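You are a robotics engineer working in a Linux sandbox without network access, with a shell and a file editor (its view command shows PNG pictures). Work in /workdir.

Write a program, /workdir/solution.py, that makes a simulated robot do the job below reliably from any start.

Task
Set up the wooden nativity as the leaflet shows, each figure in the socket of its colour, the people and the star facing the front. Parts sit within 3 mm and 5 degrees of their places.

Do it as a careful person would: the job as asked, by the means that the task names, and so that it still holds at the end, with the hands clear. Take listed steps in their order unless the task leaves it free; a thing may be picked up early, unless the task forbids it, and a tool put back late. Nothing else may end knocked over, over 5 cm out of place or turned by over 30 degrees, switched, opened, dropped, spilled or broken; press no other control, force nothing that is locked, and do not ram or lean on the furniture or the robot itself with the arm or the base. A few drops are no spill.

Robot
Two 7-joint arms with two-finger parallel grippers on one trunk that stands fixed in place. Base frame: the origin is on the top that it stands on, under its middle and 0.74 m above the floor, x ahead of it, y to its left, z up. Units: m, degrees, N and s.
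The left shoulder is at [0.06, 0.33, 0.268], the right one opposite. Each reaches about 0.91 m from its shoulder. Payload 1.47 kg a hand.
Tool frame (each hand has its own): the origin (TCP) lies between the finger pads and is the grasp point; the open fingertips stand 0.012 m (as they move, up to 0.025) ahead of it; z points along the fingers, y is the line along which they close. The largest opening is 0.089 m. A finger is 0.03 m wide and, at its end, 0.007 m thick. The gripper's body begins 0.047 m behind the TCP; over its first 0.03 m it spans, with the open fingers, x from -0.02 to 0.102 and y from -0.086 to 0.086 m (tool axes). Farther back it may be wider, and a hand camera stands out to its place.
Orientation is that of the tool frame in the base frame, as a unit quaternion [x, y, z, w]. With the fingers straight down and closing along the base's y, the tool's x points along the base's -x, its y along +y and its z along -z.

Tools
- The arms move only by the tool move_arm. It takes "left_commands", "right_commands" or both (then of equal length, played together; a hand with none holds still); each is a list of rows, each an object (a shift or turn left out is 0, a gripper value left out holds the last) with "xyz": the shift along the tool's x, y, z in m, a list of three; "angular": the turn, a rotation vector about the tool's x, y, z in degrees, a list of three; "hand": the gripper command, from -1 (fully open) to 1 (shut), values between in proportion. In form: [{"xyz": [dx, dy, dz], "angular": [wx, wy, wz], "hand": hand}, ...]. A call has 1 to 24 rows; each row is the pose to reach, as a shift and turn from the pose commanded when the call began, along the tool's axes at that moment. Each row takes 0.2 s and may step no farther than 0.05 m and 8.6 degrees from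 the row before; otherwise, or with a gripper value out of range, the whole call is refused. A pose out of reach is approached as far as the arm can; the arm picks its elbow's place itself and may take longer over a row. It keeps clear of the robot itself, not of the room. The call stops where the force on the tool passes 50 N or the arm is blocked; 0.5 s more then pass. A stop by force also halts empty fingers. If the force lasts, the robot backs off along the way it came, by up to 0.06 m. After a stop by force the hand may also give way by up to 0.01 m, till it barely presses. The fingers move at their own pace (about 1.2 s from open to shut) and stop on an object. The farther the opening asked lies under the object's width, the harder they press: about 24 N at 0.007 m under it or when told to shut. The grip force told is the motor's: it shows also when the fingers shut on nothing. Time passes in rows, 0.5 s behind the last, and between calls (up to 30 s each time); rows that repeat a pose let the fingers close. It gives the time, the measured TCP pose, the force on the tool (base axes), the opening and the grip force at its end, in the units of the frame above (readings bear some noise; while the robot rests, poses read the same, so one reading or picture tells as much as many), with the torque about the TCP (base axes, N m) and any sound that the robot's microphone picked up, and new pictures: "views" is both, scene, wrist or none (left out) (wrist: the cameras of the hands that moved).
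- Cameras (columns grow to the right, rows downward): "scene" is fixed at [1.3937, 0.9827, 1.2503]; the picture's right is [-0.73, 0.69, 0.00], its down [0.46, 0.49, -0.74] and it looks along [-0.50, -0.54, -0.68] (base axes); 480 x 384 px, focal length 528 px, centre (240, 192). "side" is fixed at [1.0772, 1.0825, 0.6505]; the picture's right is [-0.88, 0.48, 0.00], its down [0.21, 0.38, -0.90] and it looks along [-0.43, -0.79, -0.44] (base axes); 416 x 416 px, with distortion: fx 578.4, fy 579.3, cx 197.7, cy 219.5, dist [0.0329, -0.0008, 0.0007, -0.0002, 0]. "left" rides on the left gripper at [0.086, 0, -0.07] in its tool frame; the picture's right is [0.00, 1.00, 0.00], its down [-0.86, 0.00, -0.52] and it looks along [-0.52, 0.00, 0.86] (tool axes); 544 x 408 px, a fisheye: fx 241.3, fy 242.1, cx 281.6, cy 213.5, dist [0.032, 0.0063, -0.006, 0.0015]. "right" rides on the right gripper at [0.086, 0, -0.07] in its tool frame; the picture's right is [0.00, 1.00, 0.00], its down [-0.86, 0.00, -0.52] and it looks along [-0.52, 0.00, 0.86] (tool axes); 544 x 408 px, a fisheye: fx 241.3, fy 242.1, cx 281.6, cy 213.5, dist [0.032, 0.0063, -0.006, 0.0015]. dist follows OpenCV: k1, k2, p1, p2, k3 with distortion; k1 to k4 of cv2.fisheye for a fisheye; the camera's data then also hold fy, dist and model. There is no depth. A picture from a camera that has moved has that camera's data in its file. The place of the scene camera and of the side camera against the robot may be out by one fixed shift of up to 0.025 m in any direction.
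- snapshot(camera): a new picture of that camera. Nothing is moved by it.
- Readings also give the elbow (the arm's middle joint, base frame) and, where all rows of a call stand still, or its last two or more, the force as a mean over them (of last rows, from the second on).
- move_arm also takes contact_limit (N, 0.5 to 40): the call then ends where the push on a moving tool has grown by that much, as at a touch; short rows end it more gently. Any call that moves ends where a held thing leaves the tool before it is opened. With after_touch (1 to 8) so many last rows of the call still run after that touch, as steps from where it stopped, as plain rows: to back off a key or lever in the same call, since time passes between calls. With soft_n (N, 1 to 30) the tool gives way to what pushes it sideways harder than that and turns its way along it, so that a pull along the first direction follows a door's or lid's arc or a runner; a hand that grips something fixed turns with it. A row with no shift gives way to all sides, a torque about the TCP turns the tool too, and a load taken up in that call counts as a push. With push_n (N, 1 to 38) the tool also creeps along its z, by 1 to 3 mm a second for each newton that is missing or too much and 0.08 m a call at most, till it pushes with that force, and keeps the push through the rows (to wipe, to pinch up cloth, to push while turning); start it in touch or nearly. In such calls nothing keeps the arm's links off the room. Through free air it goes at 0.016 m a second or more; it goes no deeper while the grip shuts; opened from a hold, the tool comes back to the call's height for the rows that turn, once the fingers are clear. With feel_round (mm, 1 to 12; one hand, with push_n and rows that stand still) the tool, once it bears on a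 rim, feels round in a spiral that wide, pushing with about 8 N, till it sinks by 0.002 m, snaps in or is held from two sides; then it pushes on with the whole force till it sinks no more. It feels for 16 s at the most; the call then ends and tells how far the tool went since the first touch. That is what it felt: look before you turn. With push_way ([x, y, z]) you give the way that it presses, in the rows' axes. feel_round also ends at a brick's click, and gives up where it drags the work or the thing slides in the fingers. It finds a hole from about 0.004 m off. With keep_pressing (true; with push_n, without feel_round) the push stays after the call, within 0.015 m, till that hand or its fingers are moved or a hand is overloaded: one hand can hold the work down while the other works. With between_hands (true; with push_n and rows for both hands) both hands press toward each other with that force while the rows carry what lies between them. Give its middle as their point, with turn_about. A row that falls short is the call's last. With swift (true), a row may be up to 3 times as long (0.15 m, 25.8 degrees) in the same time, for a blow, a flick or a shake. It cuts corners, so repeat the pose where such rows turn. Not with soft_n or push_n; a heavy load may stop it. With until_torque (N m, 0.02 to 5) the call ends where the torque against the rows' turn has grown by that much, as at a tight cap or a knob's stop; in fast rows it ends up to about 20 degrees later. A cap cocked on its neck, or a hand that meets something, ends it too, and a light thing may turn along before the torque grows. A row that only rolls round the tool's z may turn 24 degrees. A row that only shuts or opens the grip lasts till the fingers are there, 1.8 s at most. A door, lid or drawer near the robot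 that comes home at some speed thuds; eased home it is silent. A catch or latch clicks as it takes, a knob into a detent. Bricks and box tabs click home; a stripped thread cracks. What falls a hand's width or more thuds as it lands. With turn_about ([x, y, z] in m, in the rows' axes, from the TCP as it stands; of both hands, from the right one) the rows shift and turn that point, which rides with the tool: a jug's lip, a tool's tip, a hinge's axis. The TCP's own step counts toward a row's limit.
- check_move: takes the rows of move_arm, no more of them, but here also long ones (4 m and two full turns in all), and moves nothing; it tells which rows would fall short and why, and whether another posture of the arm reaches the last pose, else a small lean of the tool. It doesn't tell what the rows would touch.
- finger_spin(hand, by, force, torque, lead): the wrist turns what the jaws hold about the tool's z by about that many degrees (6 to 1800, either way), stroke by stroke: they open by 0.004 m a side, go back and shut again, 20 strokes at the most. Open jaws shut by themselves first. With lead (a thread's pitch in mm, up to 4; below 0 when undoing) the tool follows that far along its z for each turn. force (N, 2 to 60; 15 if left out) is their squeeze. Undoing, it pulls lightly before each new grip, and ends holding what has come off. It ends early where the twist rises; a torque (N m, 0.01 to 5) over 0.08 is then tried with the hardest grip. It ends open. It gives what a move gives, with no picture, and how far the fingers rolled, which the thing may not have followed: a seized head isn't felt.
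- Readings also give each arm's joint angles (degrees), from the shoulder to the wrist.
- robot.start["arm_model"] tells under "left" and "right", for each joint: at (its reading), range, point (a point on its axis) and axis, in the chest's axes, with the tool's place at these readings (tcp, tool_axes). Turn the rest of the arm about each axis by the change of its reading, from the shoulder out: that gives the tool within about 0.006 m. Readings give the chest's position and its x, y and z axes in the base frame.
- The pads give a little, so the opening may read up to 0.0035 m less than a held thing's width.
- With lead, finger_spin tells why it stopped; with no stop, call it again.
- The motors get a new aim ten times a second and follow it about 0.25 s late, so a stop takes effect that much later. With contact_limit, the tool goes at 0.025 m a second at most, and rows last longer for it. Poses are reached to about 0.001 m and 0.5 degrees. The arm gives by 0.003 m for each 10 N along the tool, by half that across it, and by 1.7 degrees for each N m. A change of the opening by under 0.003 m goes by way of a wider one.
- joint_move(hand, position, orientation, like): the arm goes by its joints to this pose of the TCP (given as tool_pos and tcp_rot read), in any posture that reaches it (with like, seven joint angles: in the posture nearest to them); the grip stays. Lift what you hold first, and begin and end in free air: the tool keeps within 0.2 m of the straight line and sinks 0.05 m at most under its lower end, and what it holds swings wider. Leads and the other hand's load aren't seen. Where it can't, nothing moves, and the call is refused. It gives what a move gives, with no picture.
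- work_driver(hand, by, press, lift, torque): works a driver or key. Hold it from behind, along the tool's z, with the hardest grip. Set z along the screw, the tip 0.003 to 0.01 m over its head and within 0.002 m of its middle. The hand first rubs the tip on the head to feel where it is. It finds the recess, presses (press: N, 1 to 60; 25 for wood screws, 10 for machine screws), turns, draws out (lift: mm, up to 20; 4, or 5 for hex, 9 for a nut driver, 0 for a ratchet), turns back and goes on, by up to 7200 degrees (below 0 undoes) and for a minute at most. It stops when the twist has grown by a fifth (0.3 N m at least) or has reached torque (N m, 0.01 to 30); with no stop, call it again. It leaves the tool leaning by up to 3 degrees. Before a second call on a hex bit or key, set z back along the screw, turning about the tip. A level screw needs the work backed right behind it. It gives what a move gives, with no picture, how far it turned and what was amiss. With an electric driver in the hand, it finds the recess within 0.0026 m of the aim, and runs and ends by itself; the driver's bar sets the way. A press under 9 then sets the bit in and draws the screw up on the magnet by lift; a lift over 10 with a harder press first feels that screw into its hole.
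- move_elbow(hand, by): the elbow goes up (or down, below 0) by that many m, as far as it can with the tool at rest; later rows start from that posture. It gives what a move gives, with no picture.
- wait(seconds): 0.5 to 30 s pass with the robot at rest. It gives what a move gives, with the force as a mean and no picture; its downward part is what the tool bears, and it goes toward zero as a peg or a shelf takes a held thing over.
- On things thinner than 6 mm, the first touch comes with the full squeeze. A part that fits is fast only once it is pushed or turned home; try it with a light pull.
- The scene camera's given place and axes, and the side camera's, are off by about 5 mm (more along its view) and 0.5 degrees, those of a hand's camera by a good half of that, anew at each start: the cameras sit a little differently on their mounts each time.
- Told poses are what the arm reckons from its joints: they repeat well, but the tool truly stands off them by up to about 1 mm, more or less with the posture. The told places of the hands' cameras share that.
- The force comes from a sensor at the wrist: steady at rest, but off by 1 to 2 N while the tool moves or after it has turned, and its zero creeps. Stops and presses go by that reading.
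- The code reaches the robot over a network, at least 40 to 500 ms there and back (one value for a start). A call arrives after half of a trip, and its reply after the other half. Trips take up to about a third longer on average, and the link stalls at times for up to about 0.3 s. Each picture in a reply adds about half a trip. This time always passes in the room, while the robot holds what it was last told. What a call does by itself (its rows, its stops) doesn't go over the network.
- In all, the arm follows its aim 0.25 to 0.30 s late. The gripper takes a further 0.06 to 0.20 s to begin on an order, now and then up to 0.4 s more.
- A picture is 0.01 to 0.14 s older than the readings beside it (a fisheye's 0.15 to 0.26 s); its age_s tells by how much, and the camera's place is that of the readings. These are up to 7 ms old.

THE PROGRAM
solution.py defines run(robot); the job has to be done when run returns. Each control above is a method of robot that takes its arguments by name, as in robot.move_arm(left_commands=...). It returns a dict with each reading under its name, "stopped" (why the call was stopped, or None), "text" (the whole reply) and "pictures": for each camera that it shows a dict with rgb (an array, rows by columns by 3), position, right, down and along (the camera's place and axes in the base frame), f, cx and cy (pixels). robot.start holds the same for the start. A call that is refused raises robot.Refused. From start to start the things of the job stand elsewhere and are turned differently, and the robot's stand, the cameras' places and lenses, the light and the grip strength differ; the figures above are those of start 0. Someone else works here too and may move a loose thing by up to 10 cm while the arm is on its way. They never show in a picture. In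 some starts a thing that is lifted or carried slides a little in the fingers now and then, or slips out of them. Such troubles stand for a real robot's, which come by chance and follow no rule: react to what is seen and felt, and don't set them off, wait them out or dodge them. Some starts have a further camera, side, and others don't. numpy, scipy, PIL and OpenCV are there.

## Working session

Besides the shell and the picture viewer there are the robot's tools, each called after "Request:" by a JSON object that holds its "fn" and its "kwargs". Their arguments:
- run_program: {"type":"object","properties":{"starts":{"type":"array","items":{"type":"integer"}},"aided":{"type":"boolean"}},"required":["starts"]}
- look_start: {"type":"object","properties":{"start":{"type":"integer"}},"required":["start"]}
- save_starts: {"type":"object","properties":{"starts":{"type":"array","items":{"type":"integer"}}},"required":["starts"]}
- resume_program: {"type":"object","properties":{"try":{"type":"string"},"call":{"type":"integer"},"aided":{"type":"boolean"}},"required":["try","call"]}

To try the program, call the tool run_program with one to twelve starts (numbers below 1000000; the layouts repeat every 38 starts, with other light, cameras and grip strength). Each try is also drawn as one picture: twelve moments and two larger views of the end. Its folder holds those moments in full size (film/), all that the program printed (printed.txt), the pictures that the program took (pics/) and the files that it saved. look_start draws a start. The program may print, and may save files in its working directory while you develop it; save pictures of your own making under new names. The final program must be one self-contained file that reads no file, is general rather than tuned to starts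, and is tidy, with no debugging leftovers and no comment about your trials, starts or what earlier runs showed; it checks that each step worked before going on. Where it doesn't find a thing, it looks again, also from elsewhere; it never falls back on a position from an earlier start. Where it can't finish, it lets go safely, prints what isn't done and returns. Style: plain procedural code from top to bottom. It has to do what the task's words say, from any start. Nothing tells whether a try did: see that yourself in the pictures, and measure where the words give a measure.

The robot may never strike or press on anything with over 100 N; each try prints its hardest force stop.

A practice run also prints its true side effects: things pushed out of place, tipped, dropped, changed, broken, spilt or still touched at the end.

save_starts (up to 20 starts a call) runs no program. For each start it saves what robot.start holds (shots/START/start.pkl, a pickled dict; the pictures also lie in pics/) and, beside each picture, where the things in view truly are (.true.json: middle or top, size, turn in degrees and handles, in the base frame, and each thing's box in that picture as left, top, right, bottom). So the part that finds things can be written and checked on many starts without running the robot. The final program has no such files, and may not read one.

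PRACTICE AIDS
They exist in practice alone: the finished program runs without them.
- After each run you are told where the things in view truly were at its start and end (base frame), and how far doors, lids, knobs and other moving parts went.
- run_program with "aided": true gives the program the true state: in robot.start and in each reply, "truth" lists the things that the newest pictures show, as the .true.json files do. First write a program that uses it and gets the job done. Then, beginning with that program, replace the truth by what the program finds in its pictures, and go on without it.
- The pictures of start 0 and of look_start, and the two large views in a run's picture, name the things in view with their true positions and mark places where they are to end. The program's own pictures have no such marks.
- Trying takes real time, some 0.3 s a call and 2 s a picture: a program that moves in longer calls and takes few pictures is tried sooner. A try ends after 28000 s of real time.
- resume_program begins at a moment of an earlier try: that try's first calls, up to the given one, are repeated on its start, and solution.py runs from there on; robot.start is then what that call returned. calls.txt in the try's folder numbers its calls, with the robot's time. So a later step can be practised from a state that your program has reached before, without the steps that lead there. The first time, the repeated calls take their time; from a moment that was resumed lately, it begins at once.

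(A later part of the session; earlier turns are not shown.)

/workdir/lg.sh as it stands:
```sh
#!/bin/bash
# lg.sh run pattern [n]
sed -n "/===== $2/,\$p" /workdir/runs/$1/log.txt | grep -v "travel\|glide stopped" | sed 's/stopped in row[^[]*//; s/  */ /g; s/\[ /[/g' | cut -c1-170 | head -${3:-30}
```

```bash
cd /workdir && cut -c1-170 runs/025_start170/log.txt; sed -n '/===== roof 0/,/===== roof 2/p' runs/025_start174/log.txt | head -14 | cut -c1-170; ./lg.sh 025_start175 "manger 0" 24 | cut -c1-150; ./lg.sh 025_start174 "manger 0" 16 | cut -c1-150;  ./lg.sh 025_start171 "manger 0" 12 | cut -c1-150
```

```text
   0.0   travel left [540. 300. 260.] [  4.   1.  -0. 111.   0.  69.   4.] 9 3.9 8
   5.0   travel left [510. 240. 240.] [  5.   8.  -0. 104.  12.  82.  37.] 1 1.7 8
   7.8   travel right [ 590. -284.  188.] [-20.  24.  35.  95. -22.  75. -76.] 1 3.7 8
  11.5   travel right [ 540. -300.  260.] [  4.   1.  -0. 111.  -0.  68.   4.] 5 2.4 8
  15.0   travel right [ 510. -240.  240.] [  5.   8.  -0. 104.  12.  82.  37.] 5 1.7 8
  17.8 leaflet (array([311.77,  59.92,   0.  ]), np.float64(104.5773407265325)) 0.17
  17.8 search plinth (array([492.,  55.,   0.]), np.float64(93.0)) 0.57
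  17.8   travel right [ 370. -470.  290.] [-24. -27.  -0. 133.  -0.  75.   1.] 0 4.4 8
 749.7 ===== roof 0
 749.7   travel right [ 644. -354.  147.] [ 22.  29. -30.  95.  16.  60. -13.] 2 4.0 4
 755.0   see roof [-2.24  0.42 -0.  ] [-0.   -0.   -0.72] sup 0.57 309 plain 34.66 rival 0.47
 755.0   off roof 366.2 0.35
 755.0   plan right final 6 [-107.84   43.39    3.  ] [ 0.97 -0.26  0.  ] [-0.26 -0.97 -0.  ] 183 22.286438 [0.   2.95]
 755.0   TROUBLE roof no way is free
 755.0 ===== roof 1
 755.0   travel right [ 642. -354.  147.] [ 22.  29. -30.  96.  16.  60. -12.] 2 5.6 5
 761.9   see roof [-0.13 -0.1  -0.  ] [-0.   -0.    0.53] sup 0.55 314 plain 35.54 rival 0.54
 761.9   off roof 366.23 0.19
 761.9   plan right final 6 [-107.84   43.39    3.  ] [ 0.97 -0.26  0.  ] [-0.26 -0.97 -0.  ] 182 22.286922 [0.   2.95]
 761.9   TROUBLE roof no way is free
 761.9 ===== roof 2
1183.4 ===== roof 0
 98.9 ===== manger 0
 98.9 off manger 500.05 68.14
 98.9 plan left final 24 [0. -0. 40.91] [-0. 0. -1.] [-0. -1. 0.] 2 2.813462 [0. 0.]
 134.9 see manger [0.41 -0.07 -0. ] [0. -0. 0.9] sup 0.42 190 plain inf rival 0.47
 134.9 TROUBLE manger it is no longer where it was
 134.9 ===== manger 1
 140.5 see manger [0. -0.3 -0. ] [-0. -0. 1.26] sup 0.63 222 plain inf rival 0.39
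 140.5 off manger 499.76 69.4
 140.5 plan left final 24 [0. -0. 40.91] [-0. 0. -1.] [-0. -1. 0.] 2 2.8189754 [0. 0.]
 145.8 see manger [0.48 0.43 -0. ] [0. 0. -0.69] sup 0.39 190 plain inf rival 0.47
 145.8 TROUBLE manger it is no longer where it was
 145.8 ===== manger 2
 151.2 see manger [-0.05 -0.14 -0. ] [0. -0. -0.06] sup 0.64 210 plain inf rival 0.39
 151.2 off manger 499.65 69.34
 151.2 plan left final 24 [0. -0. 40.91] [-0. 0. -1.] [-0. -1. 0.] 2 2.8374438 [0. 0.]
 156.3 see manger [0.85 1.26 -0. ] [-0. 0. -0.58] sup 0.4 189 plain inf rival 0.5
 156.3 TROUBLE manger it is no longer where it was
 156.3 ===== manger 3
 161.7 see manger [0.44 0.25 -0. ] [0. -0. 0.26] sup 0.66 210 plain inf rival 0.37
 161.7 off manger 499.74 69.61
 161.7 plan left final 24 [0. 8. 40.91] [-0. 0. -1.] [-0. -1. 0.] 2 4.3406067 [0. 0.]
 166.8 see manger [0.74 1.63 -0. ] [-0. 0. -1.1] sup 0.44 195 plain inf rival 0.53
 173.2 shut 24.1 -0.36 0.11 [0. -0.2 0.6]
 176.3 lifted 24.1 [0.2 -0.2 -0.3]
 106.9 ===== manger 0
 106.9 off manger 162.39 78.52
 106.9 plan left final 24 [-0. 0. 40.91] [0. -0. -1.] [0. 1. 0.] 2 2.365895 [0. 0.]
 144.7 see manger [0.04 -0.46 -0. ] [0. -0. 0.65] sup 0.77 189 plain inf rival 0.78
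 151.6 shut 0.0 -0.75 -0.39 [-0.2 0.1 0.1]
 153.3 TROUBLE manger the fingers did not get hold of it
 153.3 ===== manger 1
 159.7 see manger [-5.12 0.81 0. ] [-0. 0. -6.9] sup 0.16 193 plain inf rival 0.27
 176.2 free [339.81 151.71 -0.21] 0.79 0.64 15129.97 | standing 0.65 15645.7
 176.2 search manger [339.74 151.53 -0. ] -167.32 0.0 sup 0.65 584.75 col 2.18 plain inf
 192.1 free [339.74 151.63 -0.03] 0.62 0.66 16897.06 | standing 0.66 17038.82
 192.1 search manger [339.62 151.5 -0. ] 12.36 0.0 sup 0.66 600.7 col 2.23 plain inf
 199.4 see manger [-0.03 -0.23 -0. ] [0. -0. 0.21] sup 0.65 209 plain inf rival 0.43
 199.4 off manger 224.92 77.17
 199.4 plan left final 24 [0. -0. 40.91] [-0. 0. -1.] [-0. -1. 0.] 2 2.3605964 [0. 0.]
 205.6 see manger [0.06 0.21 -0. ] [0. 0. 0.02] sup 0.76 188 plain inf rival 0.76
 79.8 ===== manger 0
 79.8 off manger 253.04 22.6
 79.8 plan left final 24 [-0. 0. 40.91] [0. -0. -1.] [0. 1. 0.] 2 1.9644847 [0. 0.]
 116.4 see manger [0.31 -0.02 -0. ] [0. -0. -0.04] sup 0.36 195 plain inf rival 0.41
 116.4 TROUBLE manger it is no longer where it was
 116.4 ===== manger 1
 120.0 see manger [-0.31 -0.77 0. ] [0. -0. -3.79] sup 0.27 251 plain inf rival 0.47
 133.2 free [670.62 185.46 12.05] 90.7 0.67 17119.82 | standing 0.37 7058.46
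 133.2 search manger [670.62 185.46 12.05] 20.86 90.7 sup 0.67 516.45 col 2.23 plain inf
 133.2 off manger 265.06 92.85
 133.2 plan left final 38 [-19.38 0. 38.96] [0.87 -0. -0.5 ] [0.5 0. 0.87] 7 9.920841 [0. 0.]
 142.2 see manger [-0.05 0.41 -0.79] [-2.05 1.8 0.34] sup 0.74 220 plain inf rival 0.41
```

```bash
cd /workdir && grep "search father" runs/025_start167/log.txt | head -1; ./lg.sh 025_start167 "father 0" 52 | grep -v " plinth \[" | cut -c1-150; grep "search red king" runs/025_start201/log.txt;  ./lg.sh 025_start201 "red king 0" 18 | grep -v " plinth \["| cut -c1-150
```

```text
  85.3 search father [452.63 344.49   8.  ] -82.14 0.0 sup 0.6 498.85 col 1.66 plain 0.7
 245.5 ===== father 0
 257.4 see father [0.49 -0.54 -0. ] [0. -0. 126.16] sup 0.72 199 plain 1.45 rival 0.34
 263.3 see father [-0.6 0.7 -0. ] [-0. 0. -112.67] sup 0.77 167 plain 1.29 rival 0.4
 268.8 see father [-0.1 -0.97 -0. ] [0. -0. 71.83] sup 0.75 210 plain 0.42 rival 0.38
 275.0 see father [1.01 1.11 0. ] [-0. -0. -52.86] sup 0.8 202 plain 3.92 rival 0.29
 275.0 off father 446.24 40.71
 275.0 plan left final 24.2 [-0. -0. 42.91] [0. 0. -1.] [-0.97 0.26 0. ] 14 2.8943748 [0. 0.44]
 282.1 see father [-0.47 -0.52 -0. ] [-0. 0. -133.68] sup 0.56 194 plain 7.03 rival 0.36
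 287.8 shut 23.7 -0.23 0.31 [-0.1 -0.2 0.1]
 290.4 lifted 23.7 [0.1 -0.1 -0.3]
 295.1 held [-0.93 1.03 -0.13 -0.01 -0.26 -1.03] 0.73 161 | slid [0.24 1.13 -1.68] [-0.22 0.06 1.58] 0.79 1
 299.6 held [-0.78 0.74 -0.12 -0.01 -0.28 -0.59] 0.68 162 | slid [0.12 0.8 -1.32] [-0.2 -0.44 -2.95] 0.71 1
 303.7 insert 0 [-0.72 -0.28 1.3 ] [0.13 -0.18 0.31] [-0.7 0.6 3. ]
 307.7 ===== father 1
 315.8 see father [0.31 -0.89 -0.17] [-0.17 0.27 173.88] sup 0.75 196 plain 0.31 rival 0.33
 325.5 see father [0.86 1.58 0.01] [-0.56 -0.12 -155.21] sup 0.79 200 plain 10.12 rival 0.35
 325.5 off father 1.37 155.21
 325.5 plan right final 24.2 [0. 0. 42.91] [-0. -0. -1.] [0.97 -0.26 0. ] 16 3.5636215 [0. 0.44]
 334.1 see father [1.59 0.43 1.19] [1.76 0.13 -142.35] sup 0.53 136 plain 0.2 rival 0.53
 340.0 shut 23.7 0.16 -0.35 [0.4 -0.1 0.1]
 342.6 lifted 23.7 [0.1 0. -0.1]
 347.6 held [-0.17 0.35 -0.02 -0. -0.02 -3.2 ] 0.34 172 | slid [0.12 0.67 4.08] [0. -3.45 1.54] 0.67 1
 371.3 held [-0.17 0.28 -0.01 -0. 0.01 -3.42] 0.3 226 | slid [3.78 0.75 -0.11] [0. -0.66 8.85] 0.72 2
 376.0 held [0.01 0.17 -0.01 0. -0.04 1.39] 0.71 168 | slid [0.04 0.17 -0.06] [0. -0.19 0.29] 0.72 1
 380.2 insert 0 [-0.91 0. 0.33] [-0.03 -0.1 0.01] [-0.7 -0.3 1.9]
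 383.4 ===== father 2
 388.0 see father [0.42 -0.66 -0.08] [-0.46 0.04 10.8 ] sup 0.76 195 plain 42.18 rival 0.75
 388.0 off father 0.79 10.8
 388.0 plan right final 24.2 [-0. -0. 42.91] [0. 0. -1.] [-0.97 0.26 0. ] 4 1.6773003 [0. 0.44]
 394.6 see father [0.99 1.03 0.63] [0.34 -0.1 25.75] sup 0.47 140 plain 2.0 rival 0.53
 400.2 shut 23.1 0.41 0.44 [-0.2 -0.2 0.2]
 402.9 lifted 23.1 [0. -0.3 -0.1]
 403.9 TROUBLE father it has slipped out
 403.9 ===== father 3
 410.4 see father [-0.27 -0.05 2.32] [0.25 -0.29 7.24] sup 0.17 139 plain 4.83 rival 0.24
 426.1 free [490.45 -100.57 15.78] 43.3 0.76 8428.42 | standing 0.17 371.68
 426.1 search father [490.45 -100.57 15.78] 159.74 43.3 sup 0.76 401.75 col 1.35 plain 12.53
 426.1 off father 10.74 46.75
  84.9 search red king [529.98 330.55   8.  ] -61.28 0.0 sup 0.58 490.35 col 1.08 plain 1.27
 954.5 ===== red king 0
 965.4 see red king [0.4 0.41 0. ] [-0. -0. -122.05] sup 0.8 210 plain 4.01 rival 0.37
 965.4 off red king 328.74 86.74
 965.4 plan left final 24.2 [-4. -6.93 42.91] [-0. 0. -1.] [-0.5 -0.87 0. ] 66 4.678609 [0. 1.52]
 974.1 see red king [-0.28 -1. 0. ] [0. 0. 98.79] sup 0.65 178 plain 1.2 rival 0.38
 979.6 shut 23.2 -0.12 0.11 [-0.1 0. 0. ]
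 982.2 lifted 23.2 [0. 0.1 0.1]
 985.4 held [1.24 -0.69 0.12 0. -0.1 -3.6 ] 0.56 173 | slid [-0.06 -0.65 1.64] [-0. -1.51 -2.63] 0.57 1
 989.8 held [1.23 -0.66 0.12 0. -0.12 -3.91] 0.57 175 | slid [0.31 -0.59 1.23] [0.3 -1.31 4.39] 0.59 1
 992.9 insert 0 [-0.11 -0.09 10.63] [-0.11 -0.12 -0.27] [-0.1 -0.2 -0.1]
 996.3 wiggled [-0.67 -0.06 -0.07] [-0.11 -0.12 0.21] [-0.7 0.1 2.6]
1000.4 ===== red king 1
1003.7 see red king [0.69 -0.25 0.86] [0.12 -0.11 41.49] sup 0.59 194 plain 11.01 rival 0.42
1003.7 off red king 1.13 41.49
1003.7 plan left final 24.2 [0. -3.86 42.4 ] [-0. 0.26 -0.97] [-0. -0.97 -0.26] 230 4.273941 [0. 0.]
```

```bash
cd /workdir && wc -l src/*.py && cat src/10_head.py && cat src/50_arm.py
```

```text
   152 src/10_head.py
   320 src/20_shapes.py
    33 src/25_hand.py
   247 src/30_vision.py
   272 src/40_find.py
   303 src/50_arm.py
   246 src/60_look.py
   211 src/70_plan.py
   301 src/80_work.py
  2085 total
"""Set up the wooden nativity, step by step as its leaflet shows.

Every part is found by fitting its shape to the hand cameras' pictures.  A grip is chosen that is
clear of all else both where the part is and where it goes, the part is measured again in the
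fingers, eased into its place, and checked there.

Lengths are in mm and angles in degrees; poses are 4 x 4 matrices in the base frame.  A part's own
frame has its origin under the middle of its foot, z up, and its front towards -y.
"""
import functools
import itertools
from types import SimpleNamespace as Record

import cv2
import numpy as np
from scipy.ndimage import gaussian_filter
from scipy.optimize import least_squares
from scipy.spatial import cKDTree
from scipy.spatial.transform import Rotation

HANDS = ("left", "right")
SIDE = {"left": 1, "right": -1}
OTHER = {"left": "right", "right": "left"}
UP = np.array([0.0, 0.0, 1.0])
CORNERS = np.array(list(itertools.product((-1, 1), repeat=3)))
UPRIGHT = np.array([0.0, -15.0, 0.0, 110.0, 0.0, 85.0, 0.0])
STRETCHED = 38
PEOPLE = ("mother", "father", "angel", "red king", "green king", "purple king")
MARKED = ("mother", "father", "red king", "green king", "purple king", "roof", "gable")
TABLE = (150, 790, -680, 680)
SLABS = {"plinth": [(-160, 160, -95, 95, 20)], "roof": [(-98, 98, -47, 47, 6)],
         "rack": [(-130, 130, -55, 205, 8), (-127, 127, 121, 199, 18), (-50, 50, -30, 30, 28)]}

# The leaflet's steps: name, kind, place on the plinth, how deep it goes in or on, what it rests on.
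POSTS = ("left post", "right post")
STEPS = [
    ("manger", "manger", (0, 32, 8), 12, ()),
    ("baby", "baby", (0, 32, 32), 5, ()),
    ("mother", "mother", (-41, 40, 8), 12, ()),
    ("father", "father", (41, 40, 8), 12, ()),
    ("ox", "ox", (-121, 22, 8), 12, ()),
    ("donkey", "donkey", (121, 22, 8), 12, ()),
    ("wall", "wall", (0, 78, 8), 12, ()),
    ("left fence", "fence", (-121, 78, 8), 12, ()),
    ("right fence", "fence", (121, 78, 8), 12, ()),
    ("left post", "post", (-72, 8, 8), 12, ()),
    ("right post", "post", (72, 8, 8), 12, ()),
    ("roof", "roof", (0, 41, 106), 18, POSTS),
    ("gable", "gable", (0, 8, 112), 12, POSTS),
    ("star", "star", (0, 8, 154), 11, ("gable",)),
    ("llama", "llama", (-118, -56, 8), 12, ()),
    ("angel", "angel", (-48, -56, 8), 12, ()),
    ("red king", "red king", (40, -56, 8), 12, ()),
    ("green king", "green king", (85, -56, 8), 12, ()),
    ("purple king", "purple king", (130, -56, 8), 12, ())]
ON_TOP = ("baby", "roof", "gable", "star")
INDOORS = ("manger", "baby", "mother", "father", "wall")
FIND_ORDER = ("roof", "wall", "post", "fence", "gable", "mother", "purple king", "green king",
              "red king", "father", "ox", "donkey", "angel", "llama", "manger", "baby", "star")
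SURVEY_ONLY = False  #D
RESUME = None  #D
ONLY = None  #D
MAX_TROUBLES = 4  #D
DROP = ()  #D
LOOKS_THE_SAME_AFTER = {"manger": 180, "fence": 180, "star": 180, "post": 30}
FREE_SPOTS = [(-4, -50, 20), (85, -22, 20), (-85, -24, 20), (0, -22, 20)]
PLINTH_EDGE_SPOTS = [(-130, -70, 20), (0, -70, 20), (130, -70, 20)]
RACK_SPOTS = [(0, 0, 28), (-102, 160, 18), (-85, 175, 18), (0, 177, 18)]


def note(job, *words):  #D
    import pickle  #D
    with open("log.txt", "a") as log, np.printoptions(precision=2, suppress=True, linewidth=200):  #D
        print(f"{job.time:6.1f}", *[round(w, 2) if isinstance(w, float) else w for w in words], file=log)  #D
    with open("states.pkl", "ab") as f:  #D
        pickle.dump(dict(time=job.time, tag=" ".join(map(str, words[:3])).strip(), poses={n: t.pose for n, t in job.things.items()}, vacated=job.vacated,  #D
                         arms={h: dict(tool=a.tool, joints=a.joints, mount=a.mount, gains=a.gains, opening=a.opening, parked=a.parked, grip=a.grip and vars(a.grip), load=a.load and a.load.name) for h, a in job.arms.items()}), f)  #D


def states_of(run):  #D
    import pickle  #D
    f, out = open(f"/workdir/runs/{run}/states.pkl", "rb"), []  #D
    while f.peek(1): out.append(pickle.load(f))  #D
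    return out  #D


def restore(job, state):  #D
    for n, pose in state["poses"].items(): (job.things.get(n) or add_thing(job, n, n, 0)).pose = pose  #D
    job.vacated, job.time = state["vacated"], state["time"]  #D
    for h, a in state["arms"].items():  #D
        vars(job.arms[h]).update({**a, "grip": a["grip"] and Record(**a["grip"]), "load": a["load"] and job.things[a["load"]]})  #D


# ---------------------------------------------------------------- poses

def shift(x=0.0, y=0.0, z=0.0):
    pose = np.eye(4)
    pose[:3, 3] = x, y, z
    return pose


def turn(x=0.0, y=0.0, z=0.0):
    """The turn with this rotation vector."""
    pose = np.eye(4)
    pose[:3, :3] = cv2.Rodrigues(np.radians([float(x), float(y), float(z)]))[0]
    return pose


def about(point, rotation):
    return shift(*point) @ turn(*rotation) @ shift(*-np.asarray(point))


def inverse(pose):
    return np.linalg.inv(pose)


def moved(pose, points):
    return np.asarray(points, float) @ pose[:3, :3].T + pose[:3, 3]


def unit(vectors):
    return vectors / (np.linalg.norm(vectors, axis=-1, keepdims=True) + 1e-12)


def heading(vector):
    return np.degrees(np.arctan2(vector[1], vector[0]))


def bearing(angle):
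    return turn(z=angle)[:3, 0]


def tilt(pose):
    return np.degrees(np.arccos(np.clip(pose[2, 2], -1, 1)))


def turn_between(first, second):
    """The rotation vector, in base axes, that turns the first pose into the second."""
    return Rotation.from_matrix(second[:3, :3] @ first[:3, :3].T).as_rotvec(degrees=True)


def gap(first, second, point=(0, 0, 0)):
    """How far apart two poses of one thing are: at one of its points, and in angle."""
    return (np.linalg.norm(moved(first, point) - moved(second, point)),
            np.linalg.norm(turn_between(first, second)))


def tool_pose(position, yaw, lean=0.0):
    """Fingers down and the camera on the side of yaw; a lean swings the fingers to that side."""
    return shift(*position) @ turn(z=yaw) @ turn(x=180) @ turn(y=lean)


# ---------------------------------------------------------------- the arms

def make_arm(start, hand):
    """An arm's chain of joints, from the model that the robot gives at the start."""
    model, chest = start["arm_model"][hand], shift(*np.array(start["chest position"]) * 1000)
    chest[:3, :3] = np.transpose(start["chest axes"])
    points = moved(chest, np.array(model["point"]) * 1000)
    axes = unit(np.array(model["axis"]) @ chest[:3, :3].T)
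    twists = np.zeros((7, 4, 4))
    twists[:, :3, :3] = np.cross(np.eye(3), axes[:, None])
    twists[:, :3, 3] = np.cross(points, axes)
    return Record(hand=hand, points=points, axes=axes, twists=twists, zero=np.array(model["at"]),
                  zero_tool=told_tool(start, hand), limits=np.transpose(model["range"]),
                  mount=np.eye(4), gains=np.ones(3), load=None, grip=None, parked=False)


def told_tool(reply, hand):
    pose = shift(*np.array(reply[hand + "_tool_pos"]) * 1000)
    pose[:3, :3] = Rotation.from_quat(reply[hand + "_tcp_rot"]).as_matrix()
    return pose


def take_readings(job, reply):
    """Note a reply's readings, and tell why the call stopped, if it did."""
    for hand, arm in job.arms.items():
        arm.tool, arm.joints = told_tool(reply, hand), np.array(reply[hand + "_joint angles"])
        arm.opening = reply[hand + "_grip_width"] * 1000
        arm.force = np.array(reply[hand + "_wrist_force"])  #D
        if arm.load:
            arm.load.pose = arm.tool @ inverse(arm.grip.pose)
    job.time = reply["time"]  #D
    return reply["stopped"]


def arm_frames(arm, postures):
    """For each posture: the tool's pose, a point on each joint's axis, and these axes."""
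    angles = np.radians(np.atleast_2d(postures) - arm.zero)[..., None, None]
    steps = np.eye(4) + np.sin(angles) * arm.twists + (1 - np.cos(angles)) * (arm.twists @ arm.twists)
    frames = np.stack(list(itertools.accumulate(steps.swapaxes(0, 1), np.matmul)), 1)
    points = (frames[..., :3, :3] @ arm.points[..., None])[..., 0] + frames[..., :3, 3]
    return frames[:, -1] @ arm.zero_tool, points, (frames[..., :3, :3] @ arm.axes[..., None])[..., 0]


def solve_postures(arm, goal, seeds, swivel=1.0):
    """The postures that reach a pose from these seeds, well inside the joints' ranges.

    With a small swivel the third joint, which swings the elbow sideways, stays near its seed.
    """
    postures, ease = np.array(np.atleast_2d(seeds), float), np.array([1, 1, swivel, 1, 1, 1, 1])
    for _ in range(30):
        tools, points, axes = arm_frames(arm, postures)
        turns = Rotation.from_matrix(goal[:3, :3] @ tools[:, :3, :3].swapaxes(1, 2)).as_rotvec()
        misses = np.c_[goal[:3, 3] - tools[:, :3, 3], 300 * turns]
        if abs(misses).max() < 0.5:
            break
        slopes = np.dstack([np.cross(axes, tools[:, None, :3, 3] - points), 300 * axes]) * ease[:, None]
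        pulls = np.linalg.solve(slopes.swapaxes(1, 2) @ slopes + 100 * np.eye(6), misses[..., None])
        steps = np.degrees(slopes @ pulls)[..., 0] * ease
        postures += steps / np.maximum(abs(steps).max(1, keepdims=True) / 30, 1)
    postures = (postures + 180) % 360 - 180
    good = (abs(misses).max(1) < 1) & (joint_margin(arm, postures) > 4)
    return postures[good]


def joint_margin(arm, postures):
    """How far the joints are from their stops, and the elbow from being stretched."""
    stops = np.minimum(postures - arm.limits[0], arm.limits[1] - postures).min(-1)
    return np.minimum(stops, postures[..., 3] - STRETCHED)


def stretch(arm, tools):
    """How far from the shoulder the wrist has to be, at the least, for these poses of the tool."""
    spans = arm.points[1] - tools[..., :3, 3] + 265 * tools[..., :3, 2]
    along = (spans * tools[..., :3, 2]).sum(-1)
    return np.hypot(along, np.sqrt((spans ** 2).sum(-1) - along ** 2) - 76)


def best_posture(arm, goals, room):
    """An easy posture for the first of some poses from which the arm goes through them all, or None."""
    swing = heading(goals[0][:3, 3] - arm.points[0]) * np.sign(arm.axes[0, 2])
    seeds = [(swing, 20, swivel, 95, wrist, 65, 0) for swivel in (0, -30, 30, -60, 60)
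             for wrist in ((0,) if goals[0][2, 2] < -0.8 else (0, -90, 90))]
    postures = solve_postures(arm, goals[0], seeds, swivel=0.05)
    strain = abs(postures[:, 2]) + 0.2 * abs(postures[:, 4]) - 3 * np.minimum(joint_margin(arm, postures), 20)
    for posture in postures[np.argsort(strain)]:
        path = [posture]
        for goal in goals[1:]:
            path += list(solve_postures(arm, goal, path[-1]))
        if (len(path) == len(goals) and abs(path - posture).max() < 70
                and arm_clearance(arm, path, room) > 15 and elbow_is_tucked_in(arm, path)):
            return posture
    return None


# ---------------------------------------------------------------- keeping clear

def arm_balls(arm, postures):
    """Middles and radii of balls that hold the arm's links, which bulge out to one side of each hinge."""
    tools, points, axes = arm_frames(arm, postures)
    shoulder, elbow, wrist, tcp = points[:, 1], points[:, 3], points[:, 4], tools[:, :3, 3]
    upper = shoulder + 293 * axes[:, 2] * np.sign(arm.axes[2] @ (arm.points[3] - arm.points[1]))
    lower = wrist + 270 * axes[:, 4] * np.sign(arm.axes[4] @ (arm.points[3] - arm.points[4]))
    links = [(shoulder, upper, axes[:, 1], [(0.2, -72, 58), (0.4, -58, 58), (0.55, 0, 62), (0.7, 0, 60), (0.85, 0, 60)]),
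             (elbow, lower, axes[:, 3], [(-0.1, 0, 70), (0, 68, 58), (0.5, 58, 54), (0.9, 25, 54)]),
             (wrist, lower, axes[:, 5], [(0.85, 0, 52), (0.65, 0, 48), (0.5, 15, 50), (0.33, 45, 48),
                                         (0.17, 55, 46), (0, 50, 50), (0, -5, 58)]),
             (tcp, tcp - 265 * tools[:, :3, 2], 0, [(0.6, 0, 46), (0.75, 0, 46), (0.9, 0, 48), (1.02, 0, 52)])]
    balls = [(start + share * (end - start) + aside * SIDE[arm.hand] * hinge, radius)
             for start, end, hinge, row in links for share, aside, radius in row]
    return np.stack([middle for middle, _ in balls], 1), np.array([radius for _, radius in balls])


def surroundings(job, without=None):
    """What the robot has to keep clear of: points on the things, and the slabs that they stand on."""
    things = [thing for thing in job.things.values() if thing.pose is not None and thing is not without]
    cloud = np.concatenate([moved(thing.pose, thing.shape.cloud) for thing in things
                            if thing.name not in ("plinth", "rack")] + [np.zeros((1, 3))])
    slabs = [(inverse(thing.pose), thing.pose[2, 3], slab)
             for thing in things for slab in SLABS.get(thing.name, ())]
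    return Record(cloud=cloud, tree=cKDTree(cloud), slabs=slabs)


def ground(room, points, rim=4):
    """The height of the table, or of the slab that lies on it, under each point."""
    heights = np.zeros(np.shape(points)[:-1])
    for back, level, (x0, x1, y0, y1, top) in room.slabs:
        x, y, _ = np.moveaxis(moved(back, points), -1, 0)
        over = (x > x0 - rim) & (x < x1 + rim) & (y > y0 - rim) & (y < y1 + rim)
        heights = np.maximum(heights, (top + level) * over)
    return heights


def arm_clearance(arm, postures, room):
    middles, radii = arm_balls(arm, postures)
    return (np.minimum(room.tree.query(middles)[0], middles[..., 2] - ground(room, middles)) - radii).min()


def elbow_is_tucked_in(arm, postures):
    """The hands' cameras never see what is behind the shoulders, so nothing may stick out far there."""
    middles, radii = arm_balls(arm, postures)
    spans = (middles - arm.points[1])[..., :2]
    return ((spans[..., 0] > radii - 50) | (np.linalg.norm(spans, axis=-1) + radii < 200)).all()


def box_clearance(pose, boxes, room):
    """How far boxes, given in the axes of a pose, are from the things and from the ground."""
    middles, halves = boxes
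    points = moved(inverse(pose), room.cloud)
    near = ((points > (middles - halves).min(0) - 30) & (points < (middles + halves).max(0) + 30)).all(1)
    excess = abs(points[near, None] - middles) - halves
    apart = np.linalg.norm(np.maximum(excess, 0), axis=2) + np.minimum(excess.max(2), 0)
    corners = moved(pose, middles[:, None] + halves[:, None] * CORNERS)
    return apart.min(initial=30), (corners[..., 2] - ground(room, corners)).min()


def load_box(shape):
    return shape.middle[None], (shape.high - shape.middle)[None]


def swing_clearances(job, arm, first, last, room):
    """The clearance of the arm, its hand and its load, all along a move by the joints."""
    postures = np.linspace(first, last, 2 + int(abs(last - first) @ (1, 1, 0.7, 0.7, 0.5, 0.5, 0.2) / 3))
    others, radii = arm_balls(job.arms[OTHER[arm.hand]], job.arms[OTHER[arm.hand]].joints)
    others, radii = np.r_[others[0], [moved(job.arms[OTHER[arm.hand]].tool, (20, 0, -60))]], np.r_[radii, 100]
    clearances = []
    for posture, tool in zip(postures, arm_frames(arm, postures)[0]):
        gaps = [*box_clearance(tool, hand_boxes(arm.opening), room), arm_clearance(arm, posture, room) + 6,
                (np.linalg.norm(others - moved(tool, (20, 0, -60)), axis=1) - radii).min() - 100]
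        if arm.load:
            gaps += box_clearance(tool @ inverse(arm.grip.pose), load_box(arm.load.shape), room)
        clearances.append(min(gaps))
    return np.array(clearances)


# ---------------------------------------------------------------- moving

def row_to(arm, goal, opening=None):
    step = inverse(arm.tool) @ goal
    row = {"xyz": (step[:3, 3] / 1000).tolist(), "angular": turn_between(np.eye(4), step).tolist()}
    if opening is not None:
        row["hand"] = float(np.clip(1 - 2 * opening / WIDEST, -1, 1))
    return row


def between(first, second, share):
    pose = turn(*share * turn_between(first, second)) @ first
    pose[:3, 3] = first[:3, 3] + share * (second[:3, 3] - first[:3, 3])
    return pose


def glide(job, arm, goals, pace=30.0, **limits):
    """Move in straight lines through some poses, pace mm a row; tell why it stopped, if it did."""
    path = [arm.tool]
    for goal in goals:
        first, (distance, angle) = path[-1], gap(path[-1], goal)
        count = int(max(distance / pace, angle / min(pace, 7))) + 1
        path += [between(first, goal, (i + 1) / count) for i in range(count)]
    for first in range(1, len(path), 24):
        rows = [row_to(arm, pose) for pose in path[first:first + 24]]
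        stopped = take_readings(job, job.robot.move_arm(**{arm.hand + "_commands": rows}, **limits))
        if stopped or gap(arm.tool, path[first:first + 24][-1])[0] > 8:
            note(job, "  glide stopped", str(stopped)[:90], arm.force)  #D
            return stopped or "fell short"
    return None


def set_fingers(job, arm, opening):
    rows = [row_to(arm, arm.tool, opening)]
    take_readings(job, job.robot.move_arm(**{arm.hand + "_commands": rows}))


def press_down(job, arm, radius):
    """Push lightly down on what the hand holds: going round in a small ring, or else giving way sideways."""
    rows, how = [row_to(arm, arm.tool)] * 9, {"push_n": 8, "soft_n": 2}
    if radius:
        asides = np.r_[np.zeros((2, 2)), ring(0, 0, radius, round(4 + 4 * radius)), [(radius, 0)], np.zeros((2, 2))]
        rows, how = [row_to(arm, shift(*aside) @ arm.tool) for aside in asides], {"push_n": 4}
    take_readings(job, job.robot.move_arm(**{arm.hand + "_commands": rows}, **how,
                                          push_way=(-arm.tool[2, :3]).tolist()))


def raised_posture(arm, posture, height):
    """A posture with the tool as in this one but higher up, and drawn in where the reach needs it."""
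    tool = arm_frames(arm, posture)[0][0]
    inward = unit((arm.points[0] - tool[:3, 3]) * (1, 1, 0))
    for drawn in (0, 40, 80, 130):
        goal = shift(*drawn * inward[:2], max(height - tool[2, 3], 0)) @ tool
        for found in solve_postures(arm, goal, posture, swivel=0.05):
            return found
    return posture


def short_swings(arm, first, last):
    """Stops on the way between two postures, so close together that joint_move goes straight to each."""
    track = arm_frames(arm, np.linspace(first, last, 11))[0][:, :3, 3]
    bulge = np.linalg.norm(track - np.linspace(track[0], track[-1], 11), axis=1).max()
    if bulge < 75 and track[:, 2].min() > track[[0, -1], 2].min() - 20:
        return [last]
    return short_swings(arm, first, (first + last) / 2) + short_swings(arm, (first + last) / 2, last)


def find_route(job, arm, goals):
    """Postures that lead, over whatever stands in the way, to the first of some poses; or None."""
    room = surroundings(job, arm.load)
    posture = best_posture(arm, goals, room)
    if posture is None:
        return None
    routes = [[]]
    for height in (150, 210, 280, 350):
        start, end = (raised_posture(arm, ends, height) for ends in (arm.joints, posture))
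        routes += [[start], [end], [start, end]]
    routes += [[start, np.r_[UPRIGHT[:6], posture[6]], end]]
    best, best_spare = None, -10
    for route in routes:
        stops = [arm.joints] + route + [posture]
        gaps = np.concatenate([swing_clearances(job, arm, a, b, room) for a, b in zip(stops, stops[1:])])
        ramp = 3.0 * np.arange(len(gaps)) - 4
        spare = (gaps - np.minimum(22, np.minimum(gaps[0] + ramp, max(gaps[-1], 8) + ramp[::-1]))).min()
        if spare > best_spare and gaps.min() > min(gaps[0] - 2, 2):
            best, best_spare = sum((short_swings(arm, a, b) for a, b in zip(stops, stops[1:])), []), spare
        if best_spare >= 0:
            break
    job.spare = best_spare  #D
    return best


def swing_to(job, arm, posture, tool=None):
    """Go by the joints to a posture; where the robot refuses that, in two halves."""
    tool = arm_frames(arm, posture)[0][0] if tool is None else tool
    try:
        reply = job.robot.joint_move(hand=arm.hand, position=(tool[:3, 3] / 1000).tolist(), like=posture.tolist(),
                                     orientation=Rotation.from_matrix(tool[:3, :3]).as_quat().tolist())
    except job.robot.Refused:
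        note(job, "  refused", arm.hand, arm.joints, posture.round())  #D
        if abs(posture - arm.joints).max() < 20:
            raise
        swing_to(job, arm, (arm.joints + posture) / 2)
        return swing_to(job, arm, posture, tool)
    note(job, "  travel", arm.hand, tool[:3, 3].round(), posture.round(), round(abs(reply[arm.hand + "_joint angles"] - posture).max()), round(reply["time"] - job.time, 1), round(job.spare))  #D
    if take_readings(job, reply):
        raise RuntimeError(reply["stopped"])


def travel(job, arm, goals, route=None):
    """Go through free air to the first of some poses, in a posture that suits them all."""
    route = route or find_route(job, arm, goals)
    if route is None:
        raise RuntimeError("no way is free")
    arm.parked = False
    for stop in route[:-1]:
        if min(abs(stop - arm.joints).max(), abs(stop - route[-1]).max()) > 1:
            swing_to(job, arm, stop)
    swing_to(job, arm, route[-1], goals[0])


def make_way(job, arm):
    """Take the other arm aside, unless it holds something."""
    other = job.arms[OTHER[arm.hand]]
    if not other.parked and not other.load:
        travel(job, other, [tool_pose((370, 470 * SIDE[other.hand], 290), 25 * SIDE[other.hand])])
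        other.parked = True
```

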